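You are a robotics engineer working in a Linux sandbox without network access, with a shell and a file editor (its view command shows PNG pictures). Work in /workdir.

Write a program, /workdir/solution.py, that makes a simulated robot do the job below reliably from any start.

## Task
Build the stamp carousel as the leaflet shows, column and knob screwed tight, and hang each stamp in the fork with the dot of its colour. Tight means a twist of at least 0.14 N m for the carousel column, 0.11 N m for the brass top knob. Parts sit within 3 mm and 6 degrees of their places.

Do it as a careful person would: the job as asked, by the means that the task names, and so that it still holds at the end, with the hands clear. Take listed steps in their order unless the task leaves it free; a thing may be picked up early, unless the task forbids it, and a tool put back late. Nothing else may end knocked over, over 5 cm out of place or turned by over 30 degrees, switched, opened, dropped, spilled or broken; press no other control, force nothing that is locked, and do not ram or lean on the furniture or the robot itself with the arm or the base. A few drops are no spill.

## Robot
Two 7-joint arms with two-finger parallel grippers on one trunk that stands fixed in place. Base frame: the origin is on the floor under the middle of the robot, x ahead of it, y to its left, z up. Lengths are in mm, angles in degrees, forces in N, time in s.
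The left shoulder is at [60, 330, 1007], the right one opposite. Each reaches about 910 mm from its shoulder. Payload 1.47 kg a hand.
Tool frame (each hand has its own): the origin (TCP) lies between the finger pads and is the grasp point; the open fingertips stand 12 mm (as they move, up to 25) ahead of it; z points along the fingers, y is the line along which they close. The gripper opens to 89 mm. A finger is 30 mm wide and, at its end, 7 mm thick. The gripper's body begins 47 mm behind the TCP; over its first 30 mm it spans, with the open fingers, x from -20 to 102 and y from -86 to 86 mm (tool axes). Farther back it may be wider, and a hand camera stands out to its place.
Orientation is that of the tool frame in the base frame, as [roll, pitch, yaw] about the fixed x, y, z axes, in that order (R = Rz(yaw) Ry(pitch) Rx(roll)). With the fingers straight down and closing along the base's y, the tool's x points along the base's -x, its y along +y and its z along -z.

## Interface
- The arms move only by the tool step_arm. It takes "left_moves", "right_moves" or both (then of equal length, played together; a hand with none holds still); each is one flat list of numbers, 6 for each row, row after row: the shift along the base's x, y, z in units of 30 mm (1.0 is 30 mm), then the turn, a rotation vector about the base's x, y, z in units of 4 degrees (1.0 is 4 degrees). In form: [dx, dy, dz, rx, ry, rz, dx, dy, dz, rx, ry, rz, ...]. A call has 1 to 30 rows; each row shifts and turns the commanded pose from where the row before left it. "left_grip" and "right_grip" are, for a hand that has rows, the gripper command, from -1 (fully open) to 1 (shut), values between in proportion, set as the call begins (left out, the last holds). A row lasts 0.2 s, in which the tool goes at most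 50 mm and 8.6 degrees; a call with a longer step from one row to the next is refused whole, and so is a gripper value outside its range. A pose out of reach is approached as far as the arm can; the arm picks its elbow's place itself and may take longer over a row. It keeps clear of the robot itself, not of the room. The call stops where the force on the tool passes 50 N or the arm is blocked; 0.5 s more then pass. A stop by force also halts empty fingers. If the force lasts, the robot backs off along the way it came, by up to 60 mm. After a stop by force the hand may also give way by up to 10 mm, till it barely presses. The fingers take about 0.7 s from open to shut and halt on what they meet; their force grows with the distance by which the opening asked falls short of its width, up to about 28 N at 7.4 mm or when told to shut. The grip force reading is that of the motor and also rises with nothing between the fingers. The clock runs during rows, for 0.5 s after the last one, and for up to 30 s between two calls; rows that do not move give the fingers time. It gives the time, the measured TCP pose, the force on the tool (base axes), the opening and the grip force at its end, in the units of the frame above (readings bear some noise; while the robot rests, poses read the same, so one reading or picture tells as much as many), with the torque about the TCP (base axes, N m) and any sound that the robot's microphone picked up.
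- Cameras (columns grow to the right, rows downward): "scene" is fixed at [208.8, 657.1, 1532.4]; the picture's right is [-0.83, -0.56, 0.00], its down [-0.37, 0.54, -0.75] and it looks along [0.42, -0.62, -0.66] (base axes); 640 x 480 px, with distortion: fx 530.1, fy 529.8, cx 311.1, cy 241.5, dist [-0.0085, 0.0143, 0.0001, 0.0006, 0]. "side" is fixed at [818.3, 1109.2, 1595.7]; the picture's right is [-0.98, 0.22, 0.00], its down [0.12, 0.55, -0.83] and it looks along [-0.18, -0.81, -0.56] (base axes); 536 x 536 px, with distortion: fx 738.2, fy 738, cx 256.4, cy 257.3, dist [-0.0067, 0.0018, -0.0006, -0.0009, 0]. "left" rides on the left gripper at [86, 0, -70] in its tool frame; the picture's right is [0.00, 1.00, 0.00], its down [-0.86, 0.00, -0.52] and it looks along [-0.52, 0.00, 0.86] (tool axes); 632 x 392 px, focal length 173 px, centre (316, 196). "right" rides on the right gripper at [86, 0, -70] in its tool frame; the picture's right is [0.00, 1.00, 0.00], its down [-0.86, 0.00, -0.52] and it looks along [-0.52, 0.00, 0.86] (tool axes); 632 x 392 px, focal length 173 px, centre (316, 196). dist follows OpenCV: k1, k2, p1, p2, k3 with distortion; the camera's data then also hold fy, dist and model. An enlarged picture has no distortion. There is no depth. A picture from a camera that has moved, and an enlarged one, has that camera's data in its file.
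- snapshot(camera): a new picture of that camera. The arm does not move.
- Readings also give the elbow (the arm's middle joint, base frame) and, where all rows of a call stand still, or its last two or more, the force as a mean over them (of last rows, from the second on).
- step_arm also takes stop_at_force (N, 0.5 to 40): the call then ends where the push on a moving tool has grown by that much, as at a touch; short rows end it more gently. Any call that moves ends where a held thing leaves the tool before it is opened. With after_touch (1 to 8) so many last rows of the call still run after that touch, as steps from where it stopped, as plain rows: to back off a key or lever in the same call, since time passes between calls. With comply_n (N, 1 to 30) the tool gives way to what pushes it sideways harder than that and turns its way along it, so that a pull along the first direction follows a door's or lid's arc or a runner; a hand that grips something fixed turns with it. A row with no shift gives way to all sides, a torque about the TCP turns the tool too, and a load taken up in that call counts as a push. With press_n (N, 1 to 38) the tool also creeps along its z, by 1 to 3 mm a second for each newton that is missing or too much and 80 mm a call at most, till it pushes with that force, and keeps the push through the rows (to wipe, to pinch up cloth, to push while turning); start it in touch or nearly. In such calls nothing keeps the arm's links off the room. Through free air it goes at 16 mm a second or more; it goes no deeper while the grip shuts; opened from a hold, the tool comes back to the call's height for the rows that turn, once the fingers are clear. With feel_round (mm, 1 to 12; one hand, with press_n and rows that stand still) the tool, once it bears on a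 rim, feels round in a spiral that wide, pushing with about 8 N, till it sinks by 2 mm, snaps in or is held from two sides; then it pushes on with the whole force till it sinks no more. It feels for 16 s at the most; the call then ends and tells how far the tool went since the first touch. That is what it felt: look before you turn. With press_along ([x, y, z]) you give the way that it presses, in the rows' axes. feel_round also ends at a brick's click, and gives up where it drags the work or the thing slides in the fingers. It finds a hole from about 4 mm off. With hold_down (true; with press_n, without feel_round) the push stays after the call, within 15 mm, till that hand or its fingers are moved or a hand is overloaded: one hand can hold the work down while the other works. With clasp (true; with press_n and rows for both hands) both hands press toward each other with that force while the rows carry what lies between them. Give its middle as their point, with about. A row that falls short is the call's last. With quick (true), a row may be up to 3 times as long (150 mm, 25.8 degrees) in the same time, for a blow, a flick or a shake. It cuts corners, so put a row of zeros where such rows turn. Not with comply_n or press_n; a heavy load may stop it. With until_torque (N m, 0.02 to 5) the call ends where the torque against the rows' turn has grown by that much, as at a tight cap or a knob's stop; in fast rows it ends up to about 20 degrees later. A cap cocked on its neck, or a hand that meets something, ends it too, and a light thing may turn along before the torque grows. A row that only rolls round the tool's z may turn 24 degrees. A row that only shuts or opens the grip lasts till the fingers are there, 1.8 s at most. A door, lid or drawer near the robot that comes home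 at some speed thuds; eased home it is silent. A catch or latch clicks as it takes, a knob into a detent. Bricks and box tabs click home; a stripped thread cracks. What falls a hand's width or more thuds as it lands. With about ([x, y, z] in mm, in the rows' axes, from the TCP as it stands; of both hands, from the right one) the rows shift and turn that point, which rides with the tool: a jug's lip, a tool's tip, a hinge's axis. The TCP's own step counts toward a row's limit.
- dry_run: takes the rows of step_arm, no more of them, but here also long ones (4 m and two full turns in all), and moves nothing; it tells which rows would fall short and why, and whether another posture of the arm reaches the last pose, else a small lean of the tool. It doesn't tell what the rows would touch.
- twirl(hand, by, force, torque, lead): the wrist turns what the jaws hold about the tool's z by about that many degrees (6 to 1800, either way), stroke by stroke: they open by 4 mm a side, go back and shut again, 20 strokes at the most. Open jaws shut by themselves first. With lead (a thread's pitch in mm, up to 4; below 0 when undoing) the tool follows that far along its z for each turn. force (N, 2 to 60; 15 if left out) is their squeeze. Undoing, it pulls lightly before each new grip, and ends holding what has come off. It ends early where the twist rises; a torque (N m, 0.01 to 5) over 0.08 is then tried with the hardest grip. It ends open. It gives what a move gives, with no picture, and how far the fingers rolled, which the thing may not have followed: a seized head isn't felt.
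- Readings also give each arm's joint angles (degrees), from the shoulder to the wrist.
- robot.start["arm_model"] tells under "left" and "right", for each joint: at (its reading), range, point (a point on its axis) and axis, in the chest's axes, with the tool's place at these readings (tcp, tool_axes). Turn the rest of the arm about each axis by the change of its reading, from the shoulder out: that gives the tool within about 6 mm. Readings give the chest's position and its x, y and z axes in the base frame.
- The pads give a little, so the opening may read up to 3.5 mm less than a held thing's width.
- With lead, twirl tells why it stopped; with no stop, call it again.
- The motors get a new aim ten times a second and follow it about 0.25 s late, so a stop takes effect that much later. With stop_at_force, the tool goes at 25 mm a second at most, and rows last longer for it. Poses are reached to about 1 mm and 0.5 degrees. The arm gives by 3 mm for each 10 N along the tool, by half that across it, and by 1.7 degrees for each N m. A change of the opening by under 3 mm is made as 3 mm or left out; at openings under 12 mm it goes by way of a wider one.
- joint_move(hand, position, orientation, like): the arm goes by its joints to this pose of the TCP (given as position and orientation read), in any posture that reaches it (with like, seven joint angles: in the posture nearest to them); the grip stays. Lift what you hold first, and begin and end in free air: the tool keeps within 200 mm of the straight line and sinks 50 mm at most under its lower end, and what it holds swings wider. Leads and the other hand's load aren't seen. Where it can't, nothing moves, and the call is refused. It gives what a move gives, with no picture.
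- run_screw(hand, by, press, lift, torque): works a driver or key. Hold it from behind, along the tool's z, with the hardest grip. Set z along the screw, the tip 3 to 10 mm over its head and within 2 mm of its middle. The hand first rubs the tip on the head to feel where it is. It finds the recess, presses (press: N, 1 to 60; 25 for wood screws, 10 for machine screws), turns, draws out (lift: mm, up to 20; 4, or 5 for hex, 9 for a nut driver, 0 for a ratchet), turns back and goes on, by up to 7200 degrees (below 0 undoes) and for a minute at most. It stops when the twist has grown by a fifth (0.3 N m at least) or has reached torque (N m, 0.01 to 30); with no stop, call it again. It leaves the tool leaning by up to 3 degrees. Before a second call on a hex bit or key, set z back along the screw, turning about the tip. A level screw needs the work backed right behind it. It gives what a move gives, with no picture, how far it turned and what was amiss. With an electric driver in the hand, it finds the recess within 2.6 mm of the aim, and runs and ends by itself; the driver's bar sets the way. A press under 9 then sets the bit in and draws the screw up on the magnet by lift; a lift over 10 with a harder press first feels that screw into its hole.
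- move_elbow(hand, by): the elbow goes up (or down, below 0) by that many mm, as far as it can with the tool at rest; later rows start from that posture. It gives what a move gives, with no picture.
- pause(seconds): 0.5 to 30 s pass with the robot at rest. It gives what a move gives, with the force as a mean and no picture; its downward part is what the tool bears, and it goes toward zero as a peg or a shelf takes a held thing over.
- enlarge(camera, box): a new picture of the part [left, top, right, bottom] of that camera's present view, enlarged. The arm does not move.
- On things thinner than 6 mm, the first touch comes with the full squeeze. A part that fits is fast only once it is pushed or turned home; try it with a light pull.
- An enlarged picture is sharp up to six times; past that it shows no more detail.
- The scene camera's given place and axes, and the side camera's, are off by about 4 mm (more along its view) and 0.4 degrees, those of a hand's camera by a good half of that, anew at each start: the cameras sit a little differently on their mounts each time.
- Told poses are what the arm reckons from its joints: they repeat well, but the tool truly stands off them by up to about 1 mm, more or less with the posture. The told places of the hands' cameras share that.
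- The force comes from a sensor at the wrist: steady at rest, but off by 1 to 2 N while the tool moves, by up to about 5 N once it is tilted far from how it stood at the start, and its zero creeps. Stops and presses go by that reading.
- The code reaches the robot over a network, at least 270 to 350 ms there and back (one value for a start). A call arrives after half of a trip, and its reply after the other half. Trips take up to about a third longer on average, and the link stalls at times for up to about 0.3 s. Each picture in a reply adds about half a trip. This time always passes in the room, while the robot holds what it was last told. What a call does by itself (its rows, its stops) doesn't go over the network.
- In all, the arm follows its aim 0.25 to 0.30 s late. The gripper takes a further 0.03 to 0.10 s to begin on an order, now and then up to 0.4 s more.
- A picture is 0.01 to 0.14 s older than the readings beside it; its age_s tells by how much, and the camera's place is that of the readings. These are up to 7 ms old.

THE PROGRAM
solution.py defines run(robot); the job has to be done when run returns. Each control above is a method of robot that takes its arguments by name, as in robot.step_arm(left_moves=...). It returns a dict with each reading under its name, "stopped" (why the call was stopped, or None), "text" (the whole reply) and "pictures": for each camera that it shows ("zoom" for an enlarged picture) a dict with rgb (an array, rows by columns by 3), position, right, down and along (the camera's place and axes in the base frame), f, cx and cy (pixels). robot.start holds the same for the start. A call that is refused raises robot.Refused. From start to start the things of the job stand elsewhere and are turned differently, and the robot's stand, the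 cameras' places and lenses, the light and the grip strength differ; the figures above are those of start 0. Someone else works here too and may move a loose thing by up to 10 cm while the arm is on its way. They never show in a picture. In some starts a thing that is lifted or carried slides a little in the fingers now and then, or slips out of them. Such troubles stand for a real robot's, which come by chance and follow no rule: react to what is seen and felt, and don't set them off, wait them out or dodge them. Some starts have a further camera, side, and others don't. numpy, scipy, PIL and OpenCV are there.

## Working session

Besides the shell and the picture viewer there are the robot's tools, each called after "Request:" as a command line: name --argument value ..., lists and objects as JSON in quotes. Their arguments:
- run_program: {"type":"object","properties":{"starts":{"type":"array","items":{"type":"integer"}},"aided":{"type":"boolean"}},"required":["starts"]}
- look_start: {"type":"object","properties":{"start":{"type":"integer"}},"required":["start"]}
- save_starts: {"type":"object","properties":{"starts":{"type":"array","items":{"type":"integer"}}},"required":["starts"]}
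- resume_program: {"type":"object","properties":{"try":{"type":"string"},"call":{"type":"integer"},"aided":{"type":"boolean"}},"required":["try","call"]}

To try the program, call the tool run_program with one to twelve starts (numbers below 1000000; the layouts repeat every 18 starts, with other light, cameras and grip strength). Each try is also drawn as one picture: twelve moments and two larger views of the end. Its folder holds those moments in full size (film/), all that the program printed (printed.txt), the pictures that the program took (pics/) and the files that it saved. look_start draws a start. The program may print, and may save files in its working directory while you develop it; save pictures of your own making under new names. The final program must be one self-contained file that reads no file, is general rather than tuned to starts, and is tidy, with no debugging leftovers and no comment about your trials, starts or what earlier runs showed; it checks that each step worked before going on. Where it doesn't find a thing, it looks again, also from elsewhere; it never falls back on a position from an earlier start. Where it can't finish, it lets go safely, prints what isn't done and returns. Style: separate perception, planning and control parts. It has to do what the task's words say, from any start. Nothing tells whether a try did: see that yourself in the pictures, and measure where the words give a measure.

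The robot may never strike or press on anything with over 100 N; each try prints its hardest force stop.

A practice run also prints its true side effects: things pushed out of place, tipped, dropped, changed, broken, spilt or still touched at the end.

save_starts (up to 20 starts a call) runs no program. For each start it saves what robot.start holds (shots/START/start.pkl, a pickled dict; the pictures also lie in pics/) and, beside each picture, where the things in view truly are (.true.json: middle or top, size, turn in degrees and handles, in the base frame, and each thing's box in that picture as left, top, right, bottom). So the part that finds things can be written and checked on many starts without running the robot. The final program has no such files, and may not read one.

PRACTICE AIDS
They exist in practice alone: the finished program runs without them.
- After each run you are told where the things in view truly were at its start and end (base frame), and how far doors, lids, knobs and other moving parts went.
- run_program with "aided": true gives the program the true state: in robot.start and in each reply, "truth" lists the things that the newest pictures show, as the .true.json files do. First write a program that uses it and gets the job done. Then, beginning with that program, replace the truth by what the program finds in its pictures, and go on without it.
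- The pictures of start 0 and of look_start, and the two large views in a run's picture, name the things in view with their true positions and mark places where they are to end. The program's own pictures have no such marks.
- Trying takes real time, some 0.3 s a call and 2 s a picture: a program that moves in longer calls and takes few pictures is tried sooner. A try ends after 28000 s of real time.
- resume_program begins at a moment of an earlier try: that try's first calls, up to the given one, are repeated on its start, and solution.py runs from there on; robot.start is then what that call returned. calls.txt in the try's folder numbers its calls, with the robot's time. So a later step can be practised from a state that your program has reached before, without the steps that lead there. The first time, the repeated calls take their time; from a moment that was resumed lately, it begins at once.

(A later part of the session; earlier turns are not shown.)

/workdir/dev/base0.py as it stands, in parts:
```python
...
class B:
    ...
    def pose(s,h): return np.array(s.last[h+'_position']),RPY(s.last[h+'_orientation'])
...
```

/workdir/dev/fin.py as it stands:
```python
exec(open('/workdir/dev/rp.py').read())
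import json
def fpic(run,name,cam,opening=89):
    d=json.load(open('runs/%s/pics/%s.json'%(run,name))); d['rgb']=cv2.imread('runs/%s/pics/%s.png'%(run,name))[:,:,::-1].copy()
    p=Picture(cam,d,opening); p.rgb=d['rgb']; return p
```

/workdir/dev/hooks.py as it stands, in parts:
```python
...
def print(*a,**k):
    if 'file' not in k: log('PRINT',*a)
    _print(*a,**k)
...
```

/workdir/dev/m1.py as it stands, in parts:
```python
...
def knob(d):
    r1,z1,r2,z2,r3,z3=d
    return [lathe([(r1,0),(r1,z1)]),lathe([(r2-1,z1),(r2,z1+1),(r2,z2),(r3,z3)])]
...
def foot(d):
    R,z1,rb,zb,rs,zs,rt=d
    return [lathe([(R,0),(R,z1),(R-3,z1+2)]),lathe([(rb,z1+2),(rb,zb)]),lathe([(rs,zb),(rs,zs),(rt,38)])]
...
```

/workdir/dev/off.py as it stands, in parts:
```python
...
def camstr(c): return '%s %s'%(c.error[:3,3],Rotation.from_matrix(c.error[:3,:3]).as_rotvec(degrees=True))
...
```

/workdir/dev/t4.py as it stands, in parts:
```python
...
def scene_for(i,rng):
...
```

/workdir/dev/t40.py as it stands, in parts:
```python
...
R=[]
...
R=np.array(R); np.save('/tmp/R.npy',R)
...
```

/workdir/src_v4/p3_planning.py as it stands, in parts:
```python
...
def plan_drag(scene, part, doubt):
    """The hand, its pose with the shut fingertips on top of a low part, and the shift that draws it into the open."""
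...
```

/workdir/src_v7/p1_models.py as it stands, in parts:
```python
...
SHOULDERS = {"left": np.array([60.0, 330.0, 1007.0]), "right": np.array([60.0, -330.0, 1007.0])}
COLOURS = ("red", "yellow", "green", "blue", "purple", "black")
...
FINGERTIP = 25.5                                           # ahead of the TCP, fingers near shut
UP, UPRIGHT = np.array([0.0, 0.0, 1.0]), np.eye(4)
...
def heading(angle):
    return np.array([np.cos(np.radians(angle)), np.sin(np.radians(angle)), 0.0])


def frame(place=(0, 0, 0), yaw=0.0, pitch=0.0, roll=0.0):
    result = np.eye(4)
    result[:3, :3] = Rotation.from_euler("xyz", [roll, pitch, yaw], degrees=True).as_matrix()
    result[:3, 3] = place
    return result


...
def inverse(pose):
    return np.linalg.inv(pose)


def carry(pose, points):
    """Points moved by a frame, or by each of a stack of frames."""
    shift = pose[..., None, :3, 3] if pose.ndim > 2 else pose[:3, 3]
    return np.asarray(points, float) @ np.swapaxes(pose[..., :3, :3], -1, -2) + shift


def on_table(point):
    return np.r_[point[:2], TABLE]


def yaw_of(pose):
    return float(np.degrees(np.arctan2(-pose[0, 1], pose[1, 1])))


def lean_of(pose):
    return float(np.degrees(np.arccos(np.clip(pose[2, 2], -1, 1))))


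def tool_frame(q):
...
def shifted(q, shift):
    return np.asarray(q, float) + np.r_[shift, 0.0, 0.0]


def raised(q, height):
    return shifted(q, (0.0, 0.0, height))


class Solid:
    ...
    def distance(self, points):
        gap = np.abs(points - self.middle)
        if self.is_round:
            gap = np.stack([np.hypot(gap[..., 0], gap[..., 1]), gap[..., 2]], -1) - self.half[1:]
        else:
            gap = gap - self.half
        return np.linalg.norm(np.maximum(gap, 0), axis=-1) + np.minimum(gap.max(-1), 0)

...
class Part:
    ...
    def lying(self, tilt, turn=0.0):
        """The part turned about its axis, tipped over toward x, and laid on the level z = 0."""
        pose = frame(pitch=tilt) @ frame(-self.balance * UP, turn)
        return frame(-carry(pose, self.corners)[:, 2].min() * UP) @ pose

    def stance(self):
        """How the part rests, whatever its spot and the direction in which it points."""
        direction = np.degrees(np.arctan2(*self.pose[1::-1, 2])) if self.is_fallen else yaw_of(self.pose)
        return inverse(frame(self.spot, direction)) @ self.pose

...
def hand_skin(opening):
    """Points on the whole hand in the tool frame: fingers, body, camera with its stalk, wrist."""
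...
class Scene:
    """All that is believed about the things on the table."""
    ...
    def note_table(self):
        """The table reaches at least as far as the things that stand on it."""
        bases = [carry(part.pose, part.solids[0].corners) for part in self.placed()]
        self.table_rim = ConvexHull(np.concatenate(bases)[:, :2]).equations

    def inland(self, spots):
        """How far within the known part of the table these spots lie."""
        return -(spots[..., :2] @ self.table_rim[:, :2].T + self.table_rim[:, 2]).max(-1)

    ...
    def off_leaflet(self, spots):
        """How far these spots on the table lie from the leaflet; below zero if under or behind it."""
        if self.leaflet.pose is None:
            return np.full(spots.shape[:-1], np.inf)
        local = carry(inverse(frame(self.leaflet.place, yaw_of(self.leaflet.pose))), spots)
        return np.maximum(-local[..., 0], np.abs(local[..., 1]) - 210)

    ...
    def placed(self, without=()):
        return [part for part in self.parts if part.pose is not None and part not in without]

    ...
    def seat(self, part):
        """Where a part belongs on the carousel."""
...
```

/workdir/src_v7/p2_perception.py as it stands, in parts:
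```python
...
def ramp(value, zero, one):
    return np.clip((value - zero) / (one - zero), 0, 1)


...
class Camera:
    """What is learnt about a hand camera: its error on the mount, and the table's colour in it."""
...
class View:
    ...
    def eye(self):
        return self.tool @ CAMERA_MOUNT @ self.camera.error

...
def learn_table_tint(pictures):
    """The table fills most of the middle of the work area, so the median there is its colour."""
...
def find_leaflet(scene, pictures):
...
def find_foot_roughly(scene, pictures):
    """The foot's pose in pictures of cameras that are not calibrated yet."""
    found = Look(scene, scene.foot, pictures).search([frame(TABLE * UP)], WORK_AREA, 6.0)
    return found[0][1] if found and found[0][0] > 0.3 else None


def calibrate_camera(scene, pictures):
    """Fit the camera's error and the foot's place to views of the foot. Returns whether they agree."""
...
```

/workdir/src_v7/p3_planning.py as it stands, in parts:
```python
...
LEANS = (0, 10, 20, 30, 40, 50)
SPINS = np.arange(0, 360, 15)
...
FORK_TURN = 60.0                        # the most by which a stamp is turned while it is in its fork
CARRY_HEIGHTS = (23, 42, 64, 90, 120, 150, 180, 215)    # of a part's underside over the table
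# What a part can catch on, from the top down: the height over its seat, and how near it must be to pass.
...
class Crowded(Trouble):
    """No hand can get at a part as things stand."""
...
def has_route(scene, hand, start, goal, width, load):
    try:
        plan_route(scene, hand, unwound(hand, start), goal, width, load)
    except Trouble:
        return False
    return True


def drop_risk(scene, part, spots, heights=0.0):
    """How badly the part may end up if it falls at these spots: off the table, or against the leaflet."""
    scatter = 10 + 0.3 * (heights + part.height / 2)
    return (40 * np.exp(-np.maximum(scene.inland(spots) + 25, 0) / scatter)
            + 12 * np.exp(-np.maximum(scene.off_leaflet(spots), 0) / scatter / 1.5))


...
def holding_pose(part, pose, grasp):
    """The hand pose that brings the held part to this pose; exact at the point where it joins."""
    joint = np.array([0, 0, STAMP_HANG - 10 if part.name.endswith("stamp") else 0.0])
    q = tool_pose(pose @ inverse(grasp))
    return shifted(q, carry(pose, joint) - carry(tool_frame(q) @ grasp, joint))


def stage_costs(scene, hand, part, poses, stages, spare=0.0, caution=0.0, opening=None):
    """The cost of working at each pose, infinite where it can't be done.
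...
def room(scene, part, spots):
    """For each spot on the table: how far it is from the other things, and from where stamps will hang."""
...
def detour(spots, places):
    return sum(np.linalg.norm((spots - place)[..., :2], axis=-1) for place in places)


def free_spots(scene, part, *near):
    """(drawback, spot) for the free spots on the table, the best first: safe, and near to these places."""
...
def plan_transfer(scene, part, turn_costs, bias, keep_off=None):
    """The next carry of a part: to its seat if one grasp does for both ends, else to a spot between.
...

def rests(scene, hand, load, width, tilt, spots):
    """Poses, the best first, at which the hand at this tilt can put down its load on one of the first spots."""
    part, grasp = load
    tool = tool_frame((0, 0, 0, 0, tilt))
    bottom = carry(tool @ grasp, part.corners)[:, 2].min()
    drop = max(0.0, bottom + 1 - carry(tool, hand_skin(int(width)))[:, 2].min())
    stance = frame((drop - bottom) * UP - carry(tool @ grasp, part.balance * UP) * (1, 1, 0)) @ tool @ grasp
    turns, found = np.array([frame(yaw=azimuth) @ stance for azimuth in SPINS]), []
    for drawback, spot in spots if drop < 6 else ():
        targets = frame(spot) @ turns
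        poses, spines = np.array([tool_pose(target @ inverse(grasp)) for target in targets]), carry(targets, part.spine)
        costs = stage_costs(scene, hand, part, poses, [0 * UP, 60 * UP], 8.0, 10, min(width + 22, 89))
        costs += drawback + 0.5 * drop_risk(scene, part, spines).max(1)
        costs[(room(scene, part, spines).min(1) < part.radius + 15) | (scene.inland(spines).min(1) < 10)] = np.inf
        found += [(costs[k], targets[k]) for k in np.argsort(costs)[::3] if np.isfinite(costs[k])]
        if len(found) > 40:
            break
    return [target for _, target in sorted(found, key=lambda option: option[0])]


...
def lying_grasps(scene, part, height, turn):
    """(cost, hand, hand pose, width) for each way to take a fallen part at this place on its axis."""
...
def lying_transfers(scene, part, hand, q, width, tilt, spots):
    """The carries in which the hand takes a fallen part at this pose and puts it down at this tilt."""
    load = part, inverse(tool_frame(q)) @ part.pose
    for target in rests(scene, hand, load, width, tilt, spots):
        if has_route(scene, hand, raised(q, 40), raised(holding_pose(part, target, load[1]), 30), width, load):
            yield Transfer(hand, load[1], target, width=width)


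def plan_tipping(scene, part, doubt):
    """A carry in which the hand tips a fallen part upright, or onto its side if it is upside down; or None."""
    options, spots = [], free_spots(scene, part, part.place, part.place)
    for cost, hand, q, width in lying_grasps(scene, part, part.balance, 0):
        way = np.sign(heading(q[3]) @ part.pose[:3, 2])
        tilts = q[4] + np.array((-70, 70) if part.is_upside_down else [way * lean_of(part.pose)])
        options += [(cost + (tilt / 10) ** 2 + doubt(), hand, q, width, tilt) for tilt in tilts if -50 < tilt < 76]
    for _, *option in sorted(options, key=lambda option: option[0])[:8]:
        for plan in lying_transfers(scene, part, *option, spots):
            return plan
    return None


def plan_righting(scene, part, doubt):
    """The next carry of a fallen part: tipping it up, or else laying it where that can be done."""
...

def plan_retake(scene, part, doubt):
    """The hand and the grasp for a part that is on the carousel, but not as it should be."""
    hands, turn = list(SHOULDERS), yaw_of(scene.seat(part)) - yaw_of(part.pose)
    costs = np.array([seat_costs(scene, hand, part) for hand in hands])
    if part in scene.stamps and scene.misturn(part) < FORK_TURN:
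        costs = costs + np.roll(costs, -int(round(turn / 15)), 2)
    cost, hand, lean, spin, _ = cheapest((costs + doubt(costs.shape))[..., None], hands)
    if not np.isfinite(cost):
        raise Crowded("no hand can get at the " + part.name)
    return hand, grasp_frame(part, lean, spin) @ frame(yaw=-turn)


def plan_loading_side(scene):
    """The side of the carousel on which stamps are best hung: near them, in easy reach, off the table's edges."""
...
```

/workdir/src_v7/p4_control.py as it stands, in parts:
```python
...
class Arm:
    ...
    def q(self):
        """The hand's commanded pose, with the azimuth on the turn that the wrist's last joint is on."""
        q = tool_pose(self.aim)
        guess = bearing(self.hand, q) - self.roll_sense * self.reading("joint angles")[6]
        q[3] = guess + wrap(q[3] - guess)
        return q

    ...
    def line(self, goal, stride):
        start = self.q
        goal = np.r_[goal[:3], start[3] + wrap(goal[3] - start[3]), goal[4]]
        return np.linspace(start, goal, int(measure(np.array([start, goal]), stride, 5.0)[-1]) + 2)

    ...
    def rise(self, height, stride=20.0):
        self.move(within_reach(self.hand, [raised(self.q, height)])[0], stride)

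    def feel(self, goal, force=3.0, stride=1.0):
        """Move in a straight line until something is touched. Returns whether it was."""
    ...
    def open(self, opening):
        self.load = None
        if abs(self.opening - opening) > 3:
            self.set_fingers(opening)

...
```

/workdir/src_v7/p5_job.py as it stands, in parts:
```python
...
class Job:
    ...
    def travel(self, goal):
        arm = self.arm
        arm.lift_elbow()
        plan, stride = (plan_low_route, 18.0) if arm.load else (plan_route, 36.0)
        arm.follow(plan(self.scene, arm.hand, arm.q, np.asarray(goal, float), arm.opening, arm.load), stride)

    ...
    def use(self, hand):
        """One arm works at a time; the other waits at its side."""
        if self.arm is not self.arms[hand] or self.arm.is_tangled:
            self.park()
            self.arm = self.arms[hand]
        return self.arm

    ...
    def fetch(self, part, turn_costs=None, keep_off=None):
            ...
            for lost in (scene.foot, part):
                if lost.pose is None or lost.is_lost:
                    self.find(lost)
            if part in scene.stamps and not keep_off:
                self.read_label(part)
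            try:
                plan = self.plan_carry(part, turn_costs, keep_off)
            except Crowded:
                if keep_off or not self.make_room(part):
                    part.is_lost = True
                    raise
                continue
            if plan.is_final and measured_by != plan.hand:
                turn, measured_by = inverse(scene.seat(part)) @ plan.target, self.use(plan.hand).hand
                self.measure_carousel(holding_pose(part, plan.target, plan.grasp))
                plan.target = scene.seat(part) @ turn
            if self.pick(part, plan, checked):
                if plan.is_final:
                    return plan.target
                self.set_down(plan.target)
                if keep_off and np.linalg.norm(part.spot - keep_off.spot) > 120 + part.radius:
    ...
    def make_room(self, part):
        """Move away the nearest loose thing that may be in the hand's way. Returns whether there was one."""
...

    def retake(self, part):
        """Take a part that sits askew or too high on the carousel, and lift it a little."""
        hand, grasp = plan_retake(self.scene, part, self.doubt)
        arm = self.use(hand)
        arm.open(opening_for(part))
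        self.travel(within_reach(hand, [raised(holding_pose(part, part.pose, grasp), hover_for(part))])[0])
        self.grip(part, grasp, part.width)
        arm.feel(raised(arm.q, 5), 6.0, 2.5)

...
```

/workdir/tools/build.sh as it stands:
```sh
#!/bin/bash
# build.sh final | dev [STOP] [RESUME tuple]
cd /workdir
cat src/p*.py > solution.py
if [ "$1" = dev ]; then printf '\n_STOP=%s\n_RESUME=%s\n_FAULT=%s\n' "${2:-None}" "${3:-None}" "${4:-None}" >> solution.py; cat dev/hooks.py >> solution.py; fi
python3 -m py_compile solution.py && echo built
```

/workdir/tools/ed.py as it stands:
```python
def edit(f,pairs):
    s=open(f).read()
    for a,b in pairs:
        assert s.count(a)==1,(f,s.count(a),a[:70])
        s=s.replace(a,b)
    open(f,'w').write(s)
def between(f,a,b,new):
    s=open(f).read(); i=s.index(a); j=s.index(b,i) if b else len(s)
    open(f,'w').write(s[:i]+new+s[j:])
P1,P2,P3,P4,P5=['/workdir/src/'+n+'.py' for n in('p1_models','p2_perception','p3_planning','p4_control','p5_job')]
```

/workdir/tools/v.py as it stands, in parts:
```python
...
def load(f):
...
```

```bash
cd /workdir; cat dev/t4.py | head -20; cat > dev/t44.py <<'E'
# Monte Carlo: parts dropped near the carousel; which get stuck?  saves dev/stuck.pkl
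__name__='x'; exec(open('dev/t4.py').read())
doubt=lambda shape=None: np.zeros(shape) if shape else 0.0
def setup(i,kind,seed):
    rng=np.random.default_rng(seed); S=scene_for(i,np.random.default_rng(i)); S.loading_side=plan_loading_side(S)
    for p in (S.column,S.wheel)+((S.knob,) if kind=='stamp' else ()): p.pose=S.seat(p); p.mounted=True
    S.forks={c:60.0*k for k,c in enumerate(COLOURS)}; S.wheel.pose=S.wheel.pose@frame(yaw=S.loading_side)
    for p in S.stamps:
        if kind=='stamp' and p is not S.stamps[0]: p.pose=S.seat(p); p.mounted=True
        elif np.linalg.norm(p.spot-S.foot.spot)<132: p.pose=None
    p=S.stamps[0] if kind=='stamp' else S.knob
    side=S.loading_side if kind=='stamp' else yaw=0
E
python3 - <<'E'
import pickle,numpy as np
c=pickle.load(open('/workdir/dev/lying.pkl','rb')); o=[]
seen=set()
for run,name,rad,ns,t in c:
    if (run,name) in seen: continue
    seen.add((run,name))
    d=pickle.load(open('/workdir/runs/%s/st/p%04d.pkl'%(run,ns[1]),'rb')); F=d['truth']['iron carousel foot']['centre']; v=np.subtract(t['centre'],F)[:2]; ls=d['scene'].get('loading_side')
    o.append((int(np.hypot(*v)),t['tilt'],None if ls is None else int((np.degrees(np.arctan2(v[1],v[0]))-ls+180)%360-180)))
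print(sorted(o,key=lambda x:x[0]))
E
```

```text
exec(open('dev/off.py').read())
import json
LEAF={}
for d in glob.glob('runs/010_*'): LEAF[int(d[-2:])%18]=pickle.load(open(d+'/T.pkl','rb'))
def scene_for(i,rng):
    T={}
    for f in glob.glob(f'shots/{i}/pics/*.true.json'):
        j=json.load(open(f)); 
        for t in (j if isinstance(j,list) else j.get('things',j.get('truth'))): T[t['name']]=t
    T.update(LEAF.get(i,{})); S=Scene()
    for p in S.parts[1:]: t=T[tname(p)]; p.pose=frame([*t['centre'][:2],800],t['yaw']); p.label=1
    tl=T.get(tname(S.leaflet))
    if tl: S.leaflet.pose=frame(np.array(tl['centre'])-96.5*heading(tl['yaw']+90)-[0,0,129],tl['yaw']+90,30)
    else: S.leaflet.pose=frame([max([p.place[0]+p.radius+15 for p in S.parts[1:] if abs(p.place[1]-S.foot.place[1])<210]),S.foot.place[1],804],0,30)
    S.forks=dict(zip(COLOURS,rng.permutation(6)*60.)); S.note_table()
    return S
LAST=[]
if __name__=='__main__':
  for i in map(int,sys.argv[1:]):
    rng=np.random.default_rng(i); S=scene_for(i,rng); t0=time.time(); out='%d:'%i; Q={h:np.array(PARKED[h],float) for h in PARKED}; cur=[None]; worst=[99]
[(74, 13, -74), (96, 0, -1), (97, 0, -83), (106, 0, 0), (121, 0, 23), (125, 0, -7), (127, 0, None), (127, 99, -26), (136, 0, None), (142, 0, -111), (146, 89, -49), (147, 0, -27), (159, 0, 7), (163, 0, -5), (203, 0, -6), (222, 0, 9), (230, 89, 20), (243, 99, None), (269, 89, 27), (304, 99, None)]
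```

```bash
cd /workdir; cat > dev/t44.py <<'E'
# Monte Carlo: parts dropped near the carousel; which get stuck?   t44.py kind seeds-from seeds-to
__name__='x'; exec(open('dev/t4.py').read())
doubt=lambda shape=None: np.zeros(shape) if shape else 0.0
SIDE={}
def setup(kind,seed):
    i=seed%18; rng=np.random.default_rng(seed); S=scene_for(i,np.random.default_rng(i))
    if i not in SIDE: SIDE[i]=plan_loading_side(S)
    S.loading_side=SIDE[i]; kb=S.knob.spot-S.foot.spot; cb=S.column.spot
    for p in {'stamp':(S.column,S.wheel,S.knob),'knob':(S.column,S.wheel),'column':()}[kind]: p.pose=S.seat(p); p.mounted=True
    S.forks={c:60.0*k for k,c in enumerate(COLOURS)}
    if kind!='column': S.wheel.pose=S.wheel.pose@frame(yaw=S.loading_side)
    for p in S.stamps:
        if kind=='stamp' and p is not S.stamps[0]: p.pose=S.seat(p); p.mounted=True
        elif kind=='knob' and np.linalg.norm(p.spot-S.foot.spot)<132: p.pose=None
    p={'stamp':S.stamps[0],'knob':S.knob,'column':S.column}[kind]
    side=S.loading_side if kind=='stamp' else np.degrees(np.arctan2(kb[1],kb[0]))
    while 1:
        st=UPRIGHT if rng.random()<0.4 and kind!='column' else p.falls[rng.integers(len(p.falls))]
        pl=S.foot.spot+rng.uniform(72,200)*heading(side+rng.uniform(-90,90))
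        if kind=='column': pl=cb+(S.foot.spot-cb)*rng.random()+rng.uniform(0,100)*heading(rng.uniform(0,360))
        p.pose=frame(pl,rng.uniform(-180,180))@st; pts=carry(p.pose,p.skin)
        if S.inland(pl)>-10 and min(s.distance(carry(inverse(o.pose),pts)).min() for o in S.placed([p]) for s in o.bulk)>1: return S,p
def play(S,p):
    seq=''
    for k in range(7):
        seq+=' [r%d l%d lean%d]'%(np.linalg.norm(p.spot-S.foot.spot),S.off_leaflet(p.spot),round(lean_of(p.pose)))
        try:
            if p.is_fallen: T=plan_righting(S,p,doubt)
            else: T=plan_transfer(S,p,np.where(SPINS==0,0,np.inf) if p in S.stamps else 0*SPINS,np.zeros((2,len(LEANS),24)))
        except Crowded:
            if 'plan_drag' in globals():
                try: h,q,shift=plan_drag(S,p,doubt)[:3]
                except Trouble: return seq+' STUCK'
                seq+=' drag%s t%d %d'%(h[0],q[4],np.linalg.norm(shift)); p.pose=frame(shift)@p.pose; continue
            return seq+' STUCK'
        if T.is_final: return seq+' final'
        p.pose=T.target
        if lean_of(p.pose)<5: p.pose=frame(p.spot,yaw_of(p.pose)); continue
        p.pose=frame(p.spot,np.degrees(np.arctan2(p.pose[1,2],p.pose[0,2])))@p.stance()
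    return seq+' LOOP'
if sys.argv[0].endswith('t44.py'):
    kind=sys.argv[1]; seeds=range(int(sys.argv[2]),int(sys.argv[3])) if sys.argv[2].isdigit() else eval(sys.argv[2]); bad=[]
    for seed in seeds:
        S,p=setup(kind,seed); t0=time.time(); s=play(S,p)
        if 'final' not in s or 'drag' in s: bad.append(seed); print(kind,seed,s,'%.0fs'%(time.time()-t0),flush=True)
    print(kind,len(bad),'of',len(seeds),bad)
E
(timeout 560 python3 dev/t44.py stamp 0 72 > /tmp/mc_s.txt 2>&1 &) ; timeout 280 python3 dev/t44.py knob 0 36 > /tmp/mc_k.txt 2>&1; timeout 270 python3 dev/t44.py column 0 36 > /tmp/mc_c.txt 2>&1; sleep 5; cat /tmp/mc_s.txt /tmp/mc_k.txt /tmp/mc_c.txt
```

```text
stamp 1  [r90 l72 lean99] STUCK 1s
stamp 45  [r169 l20 lean99] STUCK 0s
stamp 2 of 72 [1, 45]
knob 5  [r79 l71 lean180] STUCK 2s
knob 9  [r149 l233 lean180] STUCK 28s
knob 13  [r150 l20 lean180] STUCK 1s
knob 15  [r116 l37 lean180] STUCK 1s
knob 16  [r84 l156 lean180] STUCK 2s
knob 20  [r131 l13 lean0] STUCK 4s
knob 23  [r88 l17 lean68] STUCK 0s
knob 7 of 36 [5, 9, 13, 15, 16, 20, 23]
column 2  [r157 l26 lean90] STUCK 0s
column 29  [r224 l71 lean90] STUCK 3s
column 2 of 36 [2, 29]
```

```bash
cd /workdir; cat > /tmp/e4.py <<'E'
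exec(open('tools/ed.py').read())
edit(P3,[('''def plan_retake(scene, part, doubt):''','''def free_pulls(scene, part):
    """(cost, shift) for the ways along the table on which a part meets nothing, the best first."""
    skin, spine, found = carry(part.pose, part.skin), carry(part.pose, part.spine), []
    for direction, length in itertools.product(SPINS, (45, 90)):
        shift = length * heading(direction)
        swept = skin + np.linspace(0, 1, 10)[:, None, None] * shift
        gaps = np.min([solid.distance(carry(inverse(other.pose), swept)).min(1)
                       for other in scene.placed([part]) for solid in other.bulk], 0)
        if gaps.min() > min(gaps[0] - 1, 4):
            rolling = np.linalg.norm(np.cross(heading(direction), part.pose[:3, 2])) * (len(part.yaws) == 1)
            crowding = ramp(room(scene, part, spine + shift).mean(), 90, -30)
            found.append((15 * crowding + drop_risk(scene, part, spine + shift).max() + 8 * rolling, shift))
    return sorted(found, key=lambda option: option[0])


def plan_drag(scene, part, doubt):
    """The hand, its pose and a shift, for pulling a part into the open with the shut fingertips pressed on it."""
    skin, options = carry(part.pose, part.skin), []
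    turns = np.array(list(itertools.product(SPINS, (-25, -12, 0, 15, 30, 45))), float)
    tips = np.c_[-12 * np.sign(turns[:, 1]), 0 * turns[:, 1], np.full(len(turns), FINGERTIP)]
    poses = np.c_[np.zeros((len(turns), 3)), turns]
    poses[:, :3] = -np.einsum("nij,nj->ni", tool_frame(poses)[:, :3, :3], tips)
    for height in [part.balance] + [height for height, turn in part.other_holds if turn == 0]:
        spot = on_table(carry(part.pose, height * UP))
        pressing = shifted(poses[0] * 0, (*spot[:2], skin[detour(skin, [spot]) < 10, 2].max())) + poses
        for hand, (drawback, shift) in itertools.product(SHOULDERS, free_pulls(scene, part)[:12]):
            stages = [0 * UP, DRAG_HOVER * UP, shift / 2, shift, shift + DRAG_HOVER * UP]
            costs = stage_costs(scene, hand, part, pressing, stages, 0, 10, 0)
            options.append((costs.min() + drawback + doubt(), hand, pressing[costs.argmin()], shift))
    cost, *plan = min(options, key=lambda option: option[0], default=[np.inf])
    if not np.isfinite(cost):
        raise Crowded("no hand can get at the " + part.name)
    return plan


def plan_retake(scene, part, doubt):'''),
('''CARRY_HEIGHTS = ''','''DRAG_HOVER = 25.0                       # how far over a part the fingertips wait before and after pulling it
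CARRY_HEIGHTS = ''')])
E
python3 /tmp/e4.py; (timeout 500 python3 dev/t44.py stamp '[1,45]' > /tmp/a.txt 2>&1;  timeout 300 python3 dev/t44.py column '[2,29]' >> /tmp/a.txt 2>&1) & timeout 550 python3 dev/t44.py knob '[5,9,13,15,16,20,23]'; wait; cat /tmp/a.txt
```

```text
knob 5  [r79 l71 lean180] dragl t-25 90 [r166 l68 lean180] [r160 l84 lean110] [r232 l148 lean110] [r210 l149 lean0] final 5s
knob 9  [r149 l233 lean180] dragr t0 90 [r206 l170 lean180] dragl t0 45 [r204 l126 lean180] dragr t0 44 [r236 l149 lean180] dragr t0 45 [r196 l137 lean180] dragr t0 45 [r236 l149 lean180] dragr t0 45 [r196 l137 lean180] dragr t0 45 LOOP 173s
knob 13  [r150 l20 lean180] dragr t30 45 [r153 l42 lean180] dragr t15 90 [r224 l42 lean180] dragr t15 45 [r249 l65 lean180] [r286 l56 lean110] [r376 l103 lean110] [r355 l81 lean0] LOOP 6s
knob 15  [r116 l37 lean180] dragr t30 45 [r142 l37 lean180] dragr t15 45 [r175 l37 lean180] dragr t15 90 [r242 l61 lean180] [r233 l231 lean110] [r193 l231 lean110] [r163 l209 lean0] final 8s
knob 16  [r84 l156 lean180] dragr t-25 89 [r171 l205 lean180] dragr t0 90 [r219 l164 lean180] dragl t0 45 [r262 l166 lean180] dragl t0 45 [r217 l153 lean180] dragl t0 45 [r262 l166 lean180] dragl t0 45 [r217 l153 lean180] dragl t0 45 LOOP 154s
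knob 20  [r131 l13 lean0] dragl t45 89 [r142 l57 lean0] [r153 l155 lean0] final 7s
knob 23  [r88 l17 lean68] STUCK 1s
knob 7 of 7 [5, 9, 13, 15, 16, 20, 23]
stamp 1  [r90 l72 lean99] dragl t-12 90 [r116 l72 lean99] [r249 l136 lean99] [r251 l202 lean0] final 5s
stamp 45  [r169 l20 lean99] dragr t0 90 [r153 l65 lean99] [r225 l166 lean99] [r159 l166 lean0] final 3s
stamp 2 of 2 [1, 45]
column 2  [r157 l26 lean90] dragr t-25 45 [r164 l57 lean90] [r216 l90 lean0] [r204 l183 lean0] final 3s
column 29  [r224 l71 lean90] dragl t0 45 [r213 l109 lean90] [r200 l131 lean90] [r197 l109 lean0] [r159 l175 lean0] final 5s
column 2 of 2 [2, 29]
```

```bash
cd /workdir; cat > /tmp/t.py <<'E'
exec(open('dev/t44.py').read())
for seed in (9,16):
    S,p=setup('knob',seed); h,q,sh=plan_drag(S,p,doubt); p.pose=frame(sh)@p.pose; print(seed,p.spot,S.foot.spot,[o.spot[:2].round().tolist() for o in S.stamps if o.pose is not None])
    spots=free_spots(S,p,p.place,p.place); print(len(spots)); options=[]
    for cost, hand, q, width in lying_grasps(S,p,p.balance,0):
        options += [(cost + (tilt / 10) ** 2, hand, q, width, tilt) for tilt in q[4]+np.array((-70,70)) if -50 < tilt < 76]
    options.sort(key=lambda o:o[0]); print(len(options))
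    for c,hand,q,w,t in options[:10]:
        load=p,inverse(tool_frame(q))@p.pose; R=rests(S,hand,load,w,t,spots)
        print('%.0f'%c,hand,q[3:],t,len(R),[has_route(S,hand,raised(q,40),raised(holding_pose(p,x,load[1]),30),w,load) for x in R[:3]])
E
timeout 500 python3 /tmp/t.py
```

```text
9 [542.19  96.07 800.  ] [ 523. -110.  800.] [[571.0, -336.0], [684.0, -329.0], [624.0, -272.0], [494.0, -257.0], [520.0, -393.0]]
79
81
48 left [330. -10.] 60.0 0 []
48 left [  0. -10.] 60.0 0 []
48 left [300. -10.] 60.0 0 []
49 right [  0. -10.] 60.0 0 []
49 right [ 90. -10.] 60.0 0 []
49 left [ 30. -10.] 60.0 0 []
49 right [ 60. -10.] 60.0 0 []
49 right [ 30. -10.] 60.0 0 []
49 right [330. -10.] 60.0 0 []
49 left [270. -10.] 60.0 0 []
16 [522.58  35.92 800.  ] [632. -96. 800.] [[470.0, -305.0], [693.0, -325.0], [566.0, -251.0], [575.0, -365.0]]
99
77
48 right [ 30. -10.] 60.0 0 []
48 right [ 60. -10.] 60.0 0 []
48 left [  0. -10.] 60.0 0 []
48 right [  0. -10.] 60.0 0 []
49 right [ 90. -10.] 60.0 0 []
49 left [ 30. -10.] 60.0 0 []
49 right [120. -10.] 60.0 0 []
49 left [240. -10.] 60.0 0 []
49 left [ 60. -10.] 60.0 0 []
49 right [150. -10.] 60.0 0 []
```

```bash
cd /workdir; cat > /tmp/e5.py <<'E'
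exec(open('tools/ed.py').read())
edit(P3,[('''def rests(scene, hand, load, width, tilt, spots):
    """Poses, the best first, at which the hand at this tilt can put down its load on one of the first spots."""
    part, grasp = load
    tool = tool_frame((0, 0, 0, 0, tilt))
    bottom = carry(tool @ grasp, part.corners)[:, 2].min()
    drop = max(0.0, bottom + 1 - carry(tool, hand_skin(int(width)))[:, 2].min())
    stance = frame((drop - bottom) * UP - carry(tool @ grasp, part.balance * UP) * (1, 1, 0)) @ tool @ grasp
    turns, found = np.array([frame(yaw=azimuth) @ stance for azimuth in SPINS]), []
    for drawback, spot in spots if drop < 6 else ():
''','''def lowest_stance(load, width, tilt):
    """The load's pose over the level z = 0 with the hand at this tilt as low as it can go; None if that is too high."""
    part, grasp = load
    tool = tool_frame((0, 0, 0, 0, tilt))
    bottom = carry(tool @ grasp, part.corners)[:, 2].min()
    drop = max(0.0, bottom + 1 - carry(tool, hand_skin(int(width)))[:, 2].min())
    shift = (drop - bottom) * UP - carry(tool @ grasp, part.balance * UP) * (1, 1, 0)
    return frame(shift) @ tool @ grasp if drop < 6 else None


def rests(scene, hand, load, width, tilt, spots):
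    """Poses, the best first, at which the hand at this tilt can put down its load on one of the first spots."""
    (part, grasp), stance = load, lowest_stance(load, width, tilt)
    if stance is None:
        return []
    turns, found = np.array([frame(yaw=azimuth) @ stance for azimuth in SPINS]), []
    for drawback, spot in spots:
'''),
('''        options += [(cost + (tilt / 10) ** 2 + doubt(), hand, q, width, tilt) for tilt in tilts if -50 < tilt < 76]
''','''        load = part, inverse(tool_frame(q)) @ part.pose
        options += [(cost + (tilt / 10) ** 2 + doubt(), hand, q, width, tilt) for tilt in tilts
                    if -50 < tilt < 76 and lowest_stance(load, width, tilt) is not None]
'''),
('''        pressing = shifted(poses[0] * 0, (*spot[:2], skin[detour(skin, [spot]) < 10, 2].max())) + poses
        for hand, (drawback, shift) in itertools.product(SHOULDERS, free_pulls(scene, part)[:12]):
''','''        pressing = shifted(poses, (*spot[:2], skin[detour(skin, [spot]) < 10, 2].max()))
        for hand, (drawback, shift) in itertools.product(SHOULDERS, pulls):
'''),
('''    skin, options = carry(part.pose, part.skin), []
    turns =''','''    skin, pulls, options = carry(part.pose, part.skin), free_pulls(scene, part)[:12], []
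    turns =''')])
edit(P5,[('''                if keep_off or not self.make_room(part):
                    part.is_lost = True
                    raise
                continue
''','''                if keep_off or not (self.make_room(part) or self.drag_out(part)):
                    part.is_lost = True
                    raise
                continue
'''),
('''    def retake(self, part):''','''    def drag_out(self, part):
        """Pull a low part into the open, with the shut fingertips pressed on it. Returns whether it is low."""
        if not part.is_fallen and part is not self.scene.knob:
            return False
        part.is_lost = True
        hand, q, shift = plan_drag(self.scene, part, self.doubt)
        arm = self.use(hand)
        arm.open(0)
        self.travel(raised(q, DRAG_HOVER))
        if arm.feel(raised(q, -8), 2.5, 2.0):
            arm.play(arm.line(shifted(arm.q, shift), 3.0)[1:], press_n=4.0, press_along=[0.0, 0.0, -1.0])
            part.pose = frame(shift / 2) @ part.pose
        arm.rise(DRAG_HOVER, 10.0)
        return True

    def retake(self, part):''')])
E
python3 /tmp/e5.py; (timeout 500 python3 dev/t44.py stamp '[1,45]' > /tmp/a.txt 2>&1;  timeout 300 python3 dev/t44.py column '[2,29]' >> /tmp/a.txt 2>&1) & timeout 550 python3 dev/t44.py knob '[5,9,13,15,16,20,23]'; wait; cat /tmp/a.txt; tail -32 runs/023_start112/calls.txt | tr '\n' ';'; sed -n 95,121p dev/hooks.py
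```

```text
knob 5  [r79 l71 lean180] dragl t-25 90 [r166 l68 lean180] [r160 l84 lean110] [r232 l148 lean110] [r210 l149 lean0] final 5s
knob 13  [r150 l20 lean180] dragr t30 45 [r153 l42 lean180] dragr t15 90 [r224 l42 lean180] dragr t15 45 [r249 l65 lean180] [r286 l56 lean110] [r376 l103 lean110] [r355 l81 lean0] LOOP 6s
knob 15  [r116 l37 lean180] dragr t30 45 [r142 l37 lean180] dragr t15 45 [r175 l37 lean180] dragr t15 90 [r242 l61 lean180] [r233 l231 lean110] [r193 l231 lean110] [r163 l209 lean0] final 8s
knob 16  [r84 l156 lean180] dragr t-25 89 [r171 l205 lean180] [r173 l204 lean110] [r248 l208 lean110] [r260 l188 lean0] final 4s
knob 20  [r131 l13 lean0] dragl t45 89 [r142 l57 lean0] [r153 l155 lean0] final 7s
knob 23  [r88 l17 lean68] STUCK 1s
knob 6 of 7 [5, 13, 15, 16, 20, 23]
stamp 1  [r90 l72 lean99] dragl t-12 90 [r116 l72 lean99] [r249 l136 lean99] [r251 l202 lean0] final 5s
stamp 45  [r169 l20 lean99] dragr t0 90 [r153 l65 lean99] [r225 l166 lean99] [r159 l166 lean0] final 3s
stamp 2 of 2 [1, 45]
column 2  [r157 l26 lean90] dragr t-25 45 [r164 l57 lean90] [r216 l90 lean0] [r204 l183 lean0] final 2s
column 29  [r224 l71 lean90] dragl t0 45 [r213 l109 lean90] [r200 l131 lean90] [r197 l109 lean0] [r159 l175 lean0] final 5s
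column 2 of 2 [2, 29]
553 1669.3 s step_arm;554 1669.7 s enlarge;555 1673.9 s step_arm;556 1674.2 s enlarge;557 1676.2 s move_elbow;558 1678.8 s step_arm;559 1679.1 s enlarge;560 1683.5 s step_arm;561 1683.9 s enlarge;562 1690.8 s step_arm;563 1693.4 s step_arm;564 1693.7 s enlarge;565 1697.8 s step_arm;566 1698.1 s enlarge;567 1700.2 s move_elbow;568 1702.8 s step_arm;569 1703.1 s enlarge;570 1708.1 s step_arm;571 1708.4 s enlarge;572 1715.5 s step_arm;573 1718.0 s step_arm;574 1718.4 s enlarge;575 1722.6 s step_arm;576 1722.9 s enlarge;577 1725.3 s move_elbow;578 1727.6 s step_arm;579 1728.0 s enlarge;580 1732.3 s step_arm;581 1732.7 s enlarge;582 1739.8 s step_arm;583 1743.7 s step_arm;584 1745.2 s joint_move;    st=dict(scene=job.scene,cams={h:a.camera for h,a in job.arms.items()},loads={h:a.load for h,a in job.arms.items()},hand=job.arm and job.arm.hand)
    def plain(o):
        if isinstance(o,Part): return o.name
    d=dict(poses={p.name:(p.pose,p.mounted,p.label,p.is_lost) for p in job.scene.parts},scene={k:v for k,v in job.scene.__dict__.items() if k in('forks','table_rim','dot_misfits','loading_side')},
           cams={h:a.camera.__dict__ for h,a in job.arms.items()},loads={h:a.load and (a.load[0].name,a.load[1]) for h,a in job.arms.items()},hand=st['hand'],truth=_S['truth'])
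    os.makedirs('st',exist_ok=True); pickle.dump(d,open('st/%s.pkl'%name,'wb'))
def _restore(job,f):
    d=pickle.load(open(f,'rb')); by={p.name:p for p in job.scene.parts}
    for n,(a,b,c,e) in d['poses'].items(): by[n].pose,by[n].mounted,by[n].label,by[n].is_lost=a,b,c,e
    job.uncalibrated=[]; job.unhung=[p for p in job.scene.stamps if not p.mounted]
    job.scene.__dict__.update(d['scene'])
    if 'table_rim' not in d['scene']:
        e=pickle.load(open(f[:-6]+'02.pkl','rb')); job.scene.table_rim=ConvexHull(np.concatenate([carry(a,by[n].solids[0].corners) for n,(a,*_) in e['poses'].items() if a is not None])[:,:2]).equations
    for h,a in job.arms.items():
        a.camera.__dict__.update(d['cams'][h]); a.load=d['loads'][h] and (by[d['loads'][h][0]],d['loads'][h][1]); a.grip_width=a.opening
    job.arm=d['hand'] and job.arms[d['hand']]
_ap=Arm.picture
def _pic(s,*a,**k):
    r=_ap(s,*a,**k); _dump(_S['job'],'p%04d'%_S['n']); pickle.dump(dict(data=dict(r.raw,rgb=cv2.imencode('.png',r.rgb)[1]),opening=r.opening,hand=s.hand),open('st/i%04d.pkl'%_S['n'],'wb')); return r
Arm.picture=_pic
_att=Job.attempt
def _attempt(s,step,*a,**k):
    _S['step']=_S.get('step',-1)+1
    if _RESUME and _S['step']<_RESUME[1]: return True
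    if _STOP is not None and _S['step']>=_STOP: return False
    _dump(s,'step%02d'%_S['step']); log('=== STEP',_S['step'],'call',_S['n'])
    return _att(s,step,*a,**k)
```

```bash
cd /workdir; cat > dev/t45.py <<'E'
exec(open('/workdir/dev/fin.py').read())
import os
run='023_start112'; names=sorted(f[:-5] for f in os.listdir('runs/%s/pics'%run) if f.endswith('json') and not f.startswith('000'))
pos=[json.load(open('runs/%s/pics/%s.json'%(run,n)))['position'] for n in names]
print([(n[:3],int(p[1])) for n,p in zip(names[:22],pos)])
cams={h:Camera() for h in SHOULDERS}
first,second=('right','left') if pos[0][1]<pos[2][1] else ('left','right')
P=[fpic(run,n,cams[h]) for n,h in zip(names,[first]*2+[second]*9+[first]*7)]
learn_table_tint(P[:2]); learn_table_tint(P[2:4]); S=Scene(); S.leaflet.pose=find_leaflet(S,P[:4]); S.foot.pose=find_foot_roughly(S,P[:4])
print(calibrate_camera(S,P[4:11]),calibrate_camera(S,P[11:18]),S.foot.place,S.leaflet.place,[camstr(c) for c in cams.values()])
start={'wheel':(470,353),'red stamp':(568,-129),'yellow stamp':(626,-33),'green stamp':(436,-83),'blue stamp':(725,-192),'purple stamp':(421,-213),'black stamp':(393,113),'column':(729,373),'knob':(624,286)}
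for p in S.parts[2:]: p.pose=frame((*start[p.name],800))
S.note_table(); S.loading_side=plan_loading_side(S); print(S.loading_side)
for p in (S.column,S.wheel,S.knob): p.pose=S.seat(p); p.mounted=True
S.wheel.pose=S.wheel.pose@frame(yaw=61-90); S.forks={c:60.0*k for k,c in enumerate(COLOURS)}; S.dot_misfits=5*(1-np.eye(6))
for p in S.stamps[:5]: p.pose=S.seat(p); p.mounted=True; p.label=2
b=S.stamps[5]; b.pose=frame((600,95,800)); b.is_lost=True
d=dict(poses={p.name:(p.pose,p.mounted,p.label,p.is_lost) for p in S.parts},scene={k:v for k,v in S.__dict__.items() if k in('forks','table_rim','dot_misfits','loading_side')},cams={h:c.__dict__ for h,c in cams.items()},loads={h:None for h in cams},hand=None,truth={})
os.makedirs('runs/%s/st'%run,exist_ok=True); pickle.dump(d,open('runs/%s/st/step05.pkl'%run,'wb'))
print([(n[:3],n[4],*np.round(p).astype(int).tolist()) for n,p in zip(names,pos) if 225<int(n[:3])<360])
E
python3 dev/t45.py; tools/build.sh dev None '("023_start112",5,584)'
```

```text
[('010', -60), ('014', -331), ('019', 329), ('023', 60), ('027', 284), ('031', 32), ('035', 141), ('039', 139), ('041', 111), ('044', 252), ('046', 183), ('052', 181), ('054', -29), ('057', 33), ('059', 152), ('062', 215), ('064', 177), ('068', 213), ('072', -60), ('074', -331), ('080', 329), ('083', 59)]
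True True [518.97 158.16 800.  ] [676.8  119.94 804.  ] ['[ 3.74 -1.44 -1.58] [ 0.03 -0.19  0.13]', '[0.13 0.04 4.57] [-0.1  -0.17 -0.25]']
270
[('232', 'z', 523, 153, 1123), ('234', 'z', 525, 162, 1123), ('236', 'z', 662, 45, 1028), ('239', 'z', 212, 57, 1028), ('245', 'z', 520, 151, 1083), ('247', 'z', 531, 164, 1083), ('250', 'r', 308, 132, 998), ('251', 'z', 308, 132, 998), ('257', 'z', 310, 135, 975), ('263', 'z', 519, 165, 1123), ('265', 'z', 525, 161, 1123), ('267', 'z', 535, -53, 1120), ('269', 'z', 414, 84, 1121), ('271', 'z', 488, -16, 1019), ('273', 'z', 406, 81, 1120), ('276', 'z', 515, -11, 1121), ('278', 'z', 492, -15, 1019), ('280', 'z', 361, 101, 1097), ('282', 'z', 538, -10, 1121), ('284', 'z', 450, 315, 999), ('286', 'z', 528, -4, 1122), ('288', 'z', 389, 117, 1121), ('291', 'z', 500, -61, 1227), ('293', 'z', 480, -331, 1226), ('298', 'z', 480, 330, 1227), ('301', 'z', 501, 59, 1226), ('304', 'z', 722, 205, 1018), ('306', 'z', 599, 71, 1070), ('309', 'z', 521, 22, 1060), ('311', 'z', 622, 235, 1060), ('313', 'z', 430, 471, 1226), ('316', 'z', 400, 130, 1226), ('319', 'z', 590, 229, 1227), ('323', 'z', 590, -230, 1227), ('325', 'z', 401, -131, 1227), ('328', 'z', 430, -470, 1227), ('334', 'z', 618, 237, 1010), ('336', 'z', 505, 33, 1059), ('339', 'z', 524, 153, 1124), ('341', 'z', 526, 164, 1123), ('343', 'z', 577, 354, 1054), ('345', 'z', 447, -9, 1081), ('349', 'l', 563, 35, 954), ('350', 'z', 563, 35, 954), ('353', 'z', 493, -6, 1121), ('355', 'z', 575, 155, 1122), ('357', 'z', 480, 330, 1226), ('359', 'z', 501, 59, 1227)]
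built
```

Request:
resume_program --try "023_start112" --call 584 --aided true

```text
start 112: the program ran to its end; ended at 2274 s after 167 calls; force stops 0; side effects: none; picture: runs/024_start112/film.png
truly, at the start (base frame, mm): iron carousel foot middle [518.0, 159.0, 819.0], turned 121.0 degrees; carousel wheel middle [470.0, 353.0, 811.0], turned -1.0 degrees; red office stamp middle [568.0, -129.0, 837.0], turned 140.0 degrees; yellow office stamp middle [626.0, -33.0, 837.0], turned -90.0 degrees; green office stamp middle [436.0, -83.0, 837.0], turned -120.0 degrees; blue office stamp middle [725.0, -192.0, 837.0], turned -54.0 degrees; purple office stamp middle [421.0, -213.0, 837.0], turned 175.0 degrees; black office stamp middle [393.0, 113.0, 837.0], turned 106.0 degrees; carousel column middle [729.0, 373.0, 869.0], turned -27.0 degrees; brass top knob middle [624.0, 286.0, 813.0], turned -22.0 degrees
truly, at the end (base frame, mm): iron carousel foot middle [518.0, 159.0, 819.0], turned 121.0 degrees; carousel wheel middle [518.0, 159.0, 940.0], turned 61.0 degrees; red office stamp middle [568.0, 132.0, 916.0], turned 61.0 degrees; yellow office stamp middle [565.0, 187.0, 916.0], turned 120.0 degrees; green office stamp middle [518.0, 214.0, 916.0], turned -179.0 degrees; blue office stamp middle [469.0, 186.0, 916.0], turned -119.0 degrees; purple office stamp middle [471.0, 131.0, 916.0], turned -59.0 degrees; black office stamp middle [615.0, 53.0, 812.0], turned -98.0 degrees; carousel column middle [518.0, 159.0, 894.0], turned -147.0 degrees; brass top knob middle [518.0, 159.0, 965.0], turned 21.0 degrees
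truly, parts that move: top tissue drawer slides from 0 (shut) to 336 (open) mm: 0 at the start, 0 to 0 on the way, 0 at the end; top card drawer slides from 0 (shut) to 336 (open) mm: 0 at the start, 0 to 0 on the way, 0 at the end; third card drawer slides from 0 (shut) to 336 (open) mm: 0 at the start, 0 to 0 on the way, 0 at the end; third tissue drawer slides from 0 (shut) to 336 (open) mm: 0 at the start, 0 to 0 on the way, 0 at the end
Trouble: there is no free way for the right hand
Trouble: there is no free way for the right hand
Trouble: there is no free way for the left hand
Trouble: there is no free way for the right hand
Trouble: there is no free way for the right hand
Trouble: there is no free way for the right hand
Trouble: there is no free way for the right hand
Trouble: there is no free way for the left hand
Trouble: there is no free way for the left hand
Trouble: there is no free way for the right hand
Trouble: there is no free way for the right hand
Trouble: there is no free way for the right hand
Not done: hang the black stamp
CHECK black [  87.1 -104.  -140.5   89. ]
end t=2272 calls=748 cpu=106
```

```bash
cd /workdir; grep -n -E "seen|PRINT|> (look_round|find|pick|make_room|drag|fetch|hang)|press_n|stop_at" runs/024_start112/log.txt | cut -c1-200 | head -48
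```

```text
3: 584    0.0  > hang black stamp
19: 589 1755.3    > fetch black stamp 
20: 589 1755.3     > find black stamp
21: 589 1755.3      > look_round black stamp 130
24: 593 1763.9       seen black stamp 0.21 [676.7 154.3 800. ] 76.2/0.0 ERR [62.66 62.27 25.  ] yaw -175.8 tilt 89
25: 593 1763.9       seen black stamp 0.64 [596.1  96.4 810.2] -107.8/88.4 ERR [-53.12  15.66  -0.75] yaw 0.2 tilt 89
26: 593 1763.9       seen black stamp 0.34 [573.8  96.4 822.2] 176.4/99.1 ERR [-76.65   6.68   4.39] yaw -75.6 tilt 89
29: 593 1763.9     > make_room black stamp
35: 596 1779.2  PRINT Trouble: there is no free way for the right hand
37: 596 1779.2  > hang black stamp
53: 602 1792.9    > fetch black stamp 
54: 602 1792.9     > find black stamp
55: 602 1792.9      > look_round black stamp 130
61: 608 1811.3       seen black stamp 0.27 [564.3 100.9 800. ] -107.7/0.0 ERR [-49.65   8.87  25.  ] yaw 0.3 tilt 89
62: 608 1811.3       seen black stamp 0.64 [595.5  96.1 810.2] -110.0/88.4 ERR [-53.23  16.76  -0.75] yaw -2.0 tilt 89
63: 608 1811.3       seen black stamp 0.36 [571.1  93.1 822.2] 172.7/99.1 ERR [-79.17   5.69   4.39] yaw -79.3 tilt 89
66: 608 1811.3     > make_room black stamp
72: 611 1829.0  PRINT Trouble: there is no free way for the right hand
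74: 611 1829.0  > hang black stamp
90: 617 1842.9    > fetch black stamp 
91: 617 1842.9     > find black stamp
92: 617 1842.9      > look_round black stamp 130
99: 624 1862.5       seen black stamp 0.31 [579.3 114.2 800. ] 161.1/0.0 ERR [-34.7   22.25  25.  ] yaw -90.9 tilt 89
100: 624 1862.5       seen black stamp 0.64 [594.6  96.  810.2] -112.7/88.4 ERR [-53.55  18.24  -0.75] yaw -4.7 tilt 89
101: 624 1862.5       seen black stamp 0.35 [579.6  98.6 822.2] 179.4/99.1 ERR [-70.9    7.     4.39] yaw -72.6 tilt 89
104: 624 1862.5     > make_room black stamp
107: 625 1872.6  PRINT Trouble: there is no free way for the left hand
110: 626 1876.4   . l step_ 13 {'stop_at_force': 6.0} [ 471.5   87.6 1064.4  -95.    15. ] F [ 0.5 -0.2  0.8] tw 0.023 w 0.0 el 1304.1 J [ 25.  -1.  15.  72. -75.] J2 -5 ey 320 aside 0  
111: 626 1876.4  > hang black stamp
126: 631 1885.1    > fetch black stamp 
127: 631 1885.1     > find black stamp
128: 631 1885.1      > look_round black stamp 130
131: 635 1894.2       seen black stamp 0.26 [576.8 115.3 800. ] 156.3/0.0 ERR [-37.16  23.33  25.  ] yaw -95.7 tilt 89
132: 635 1894.2       seen black stamp 0.60 [594.9  95.7 810.2] -111.5/88.4 ERR [-53.49  17.2   -0.75] yaw -3.5 tilt 89
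133: 635 1894.2       seen black stamp 0.35 [578.7  97.8 822.2] 178.8/99.1 ERR [-71.78   6.53   4.39] yaw -73.2 tilt 89
136: 635 1894.2     > make_room black stamp
142: 638 1911.1  PRINT Trouble: there is no free way for the right hand
144: 638 1911.1  > hang black stamp
160: 644 1925.4    > fetch black stamp 
161: 644 1925.4     > find black stamp
162: 644 1925.4      > look_round black stamp 130
169: 651 1943.8       seen black stamp 0.35 [577.9 113.4 800. ] 161.9/0.0 ERR [-36.06  21.38  25.  ] yaw -90.1 tilt 89
170: 651 1943.8       seen black stamp 0.60 [595.8  96.6 810.2] -107.3/88.4 ERR [-53.52  15.61  -0.75] yaw 0.7 tilt 89
171: 651 1943.8       seen black stamp 0.41 [574.7  97.2 822.2] 179.8/99.1 ERR [-75.82   5.32   4.39] yaw -72.2 tilt 89
174: 651 1943.8     > make_room black stamp
179: 653 1958.5  PRINT Trouble: there is no free way for the right hand
181: 653 1958.5  > hang black stamp
197: 659 1972.6    > fetch black stamp 
```

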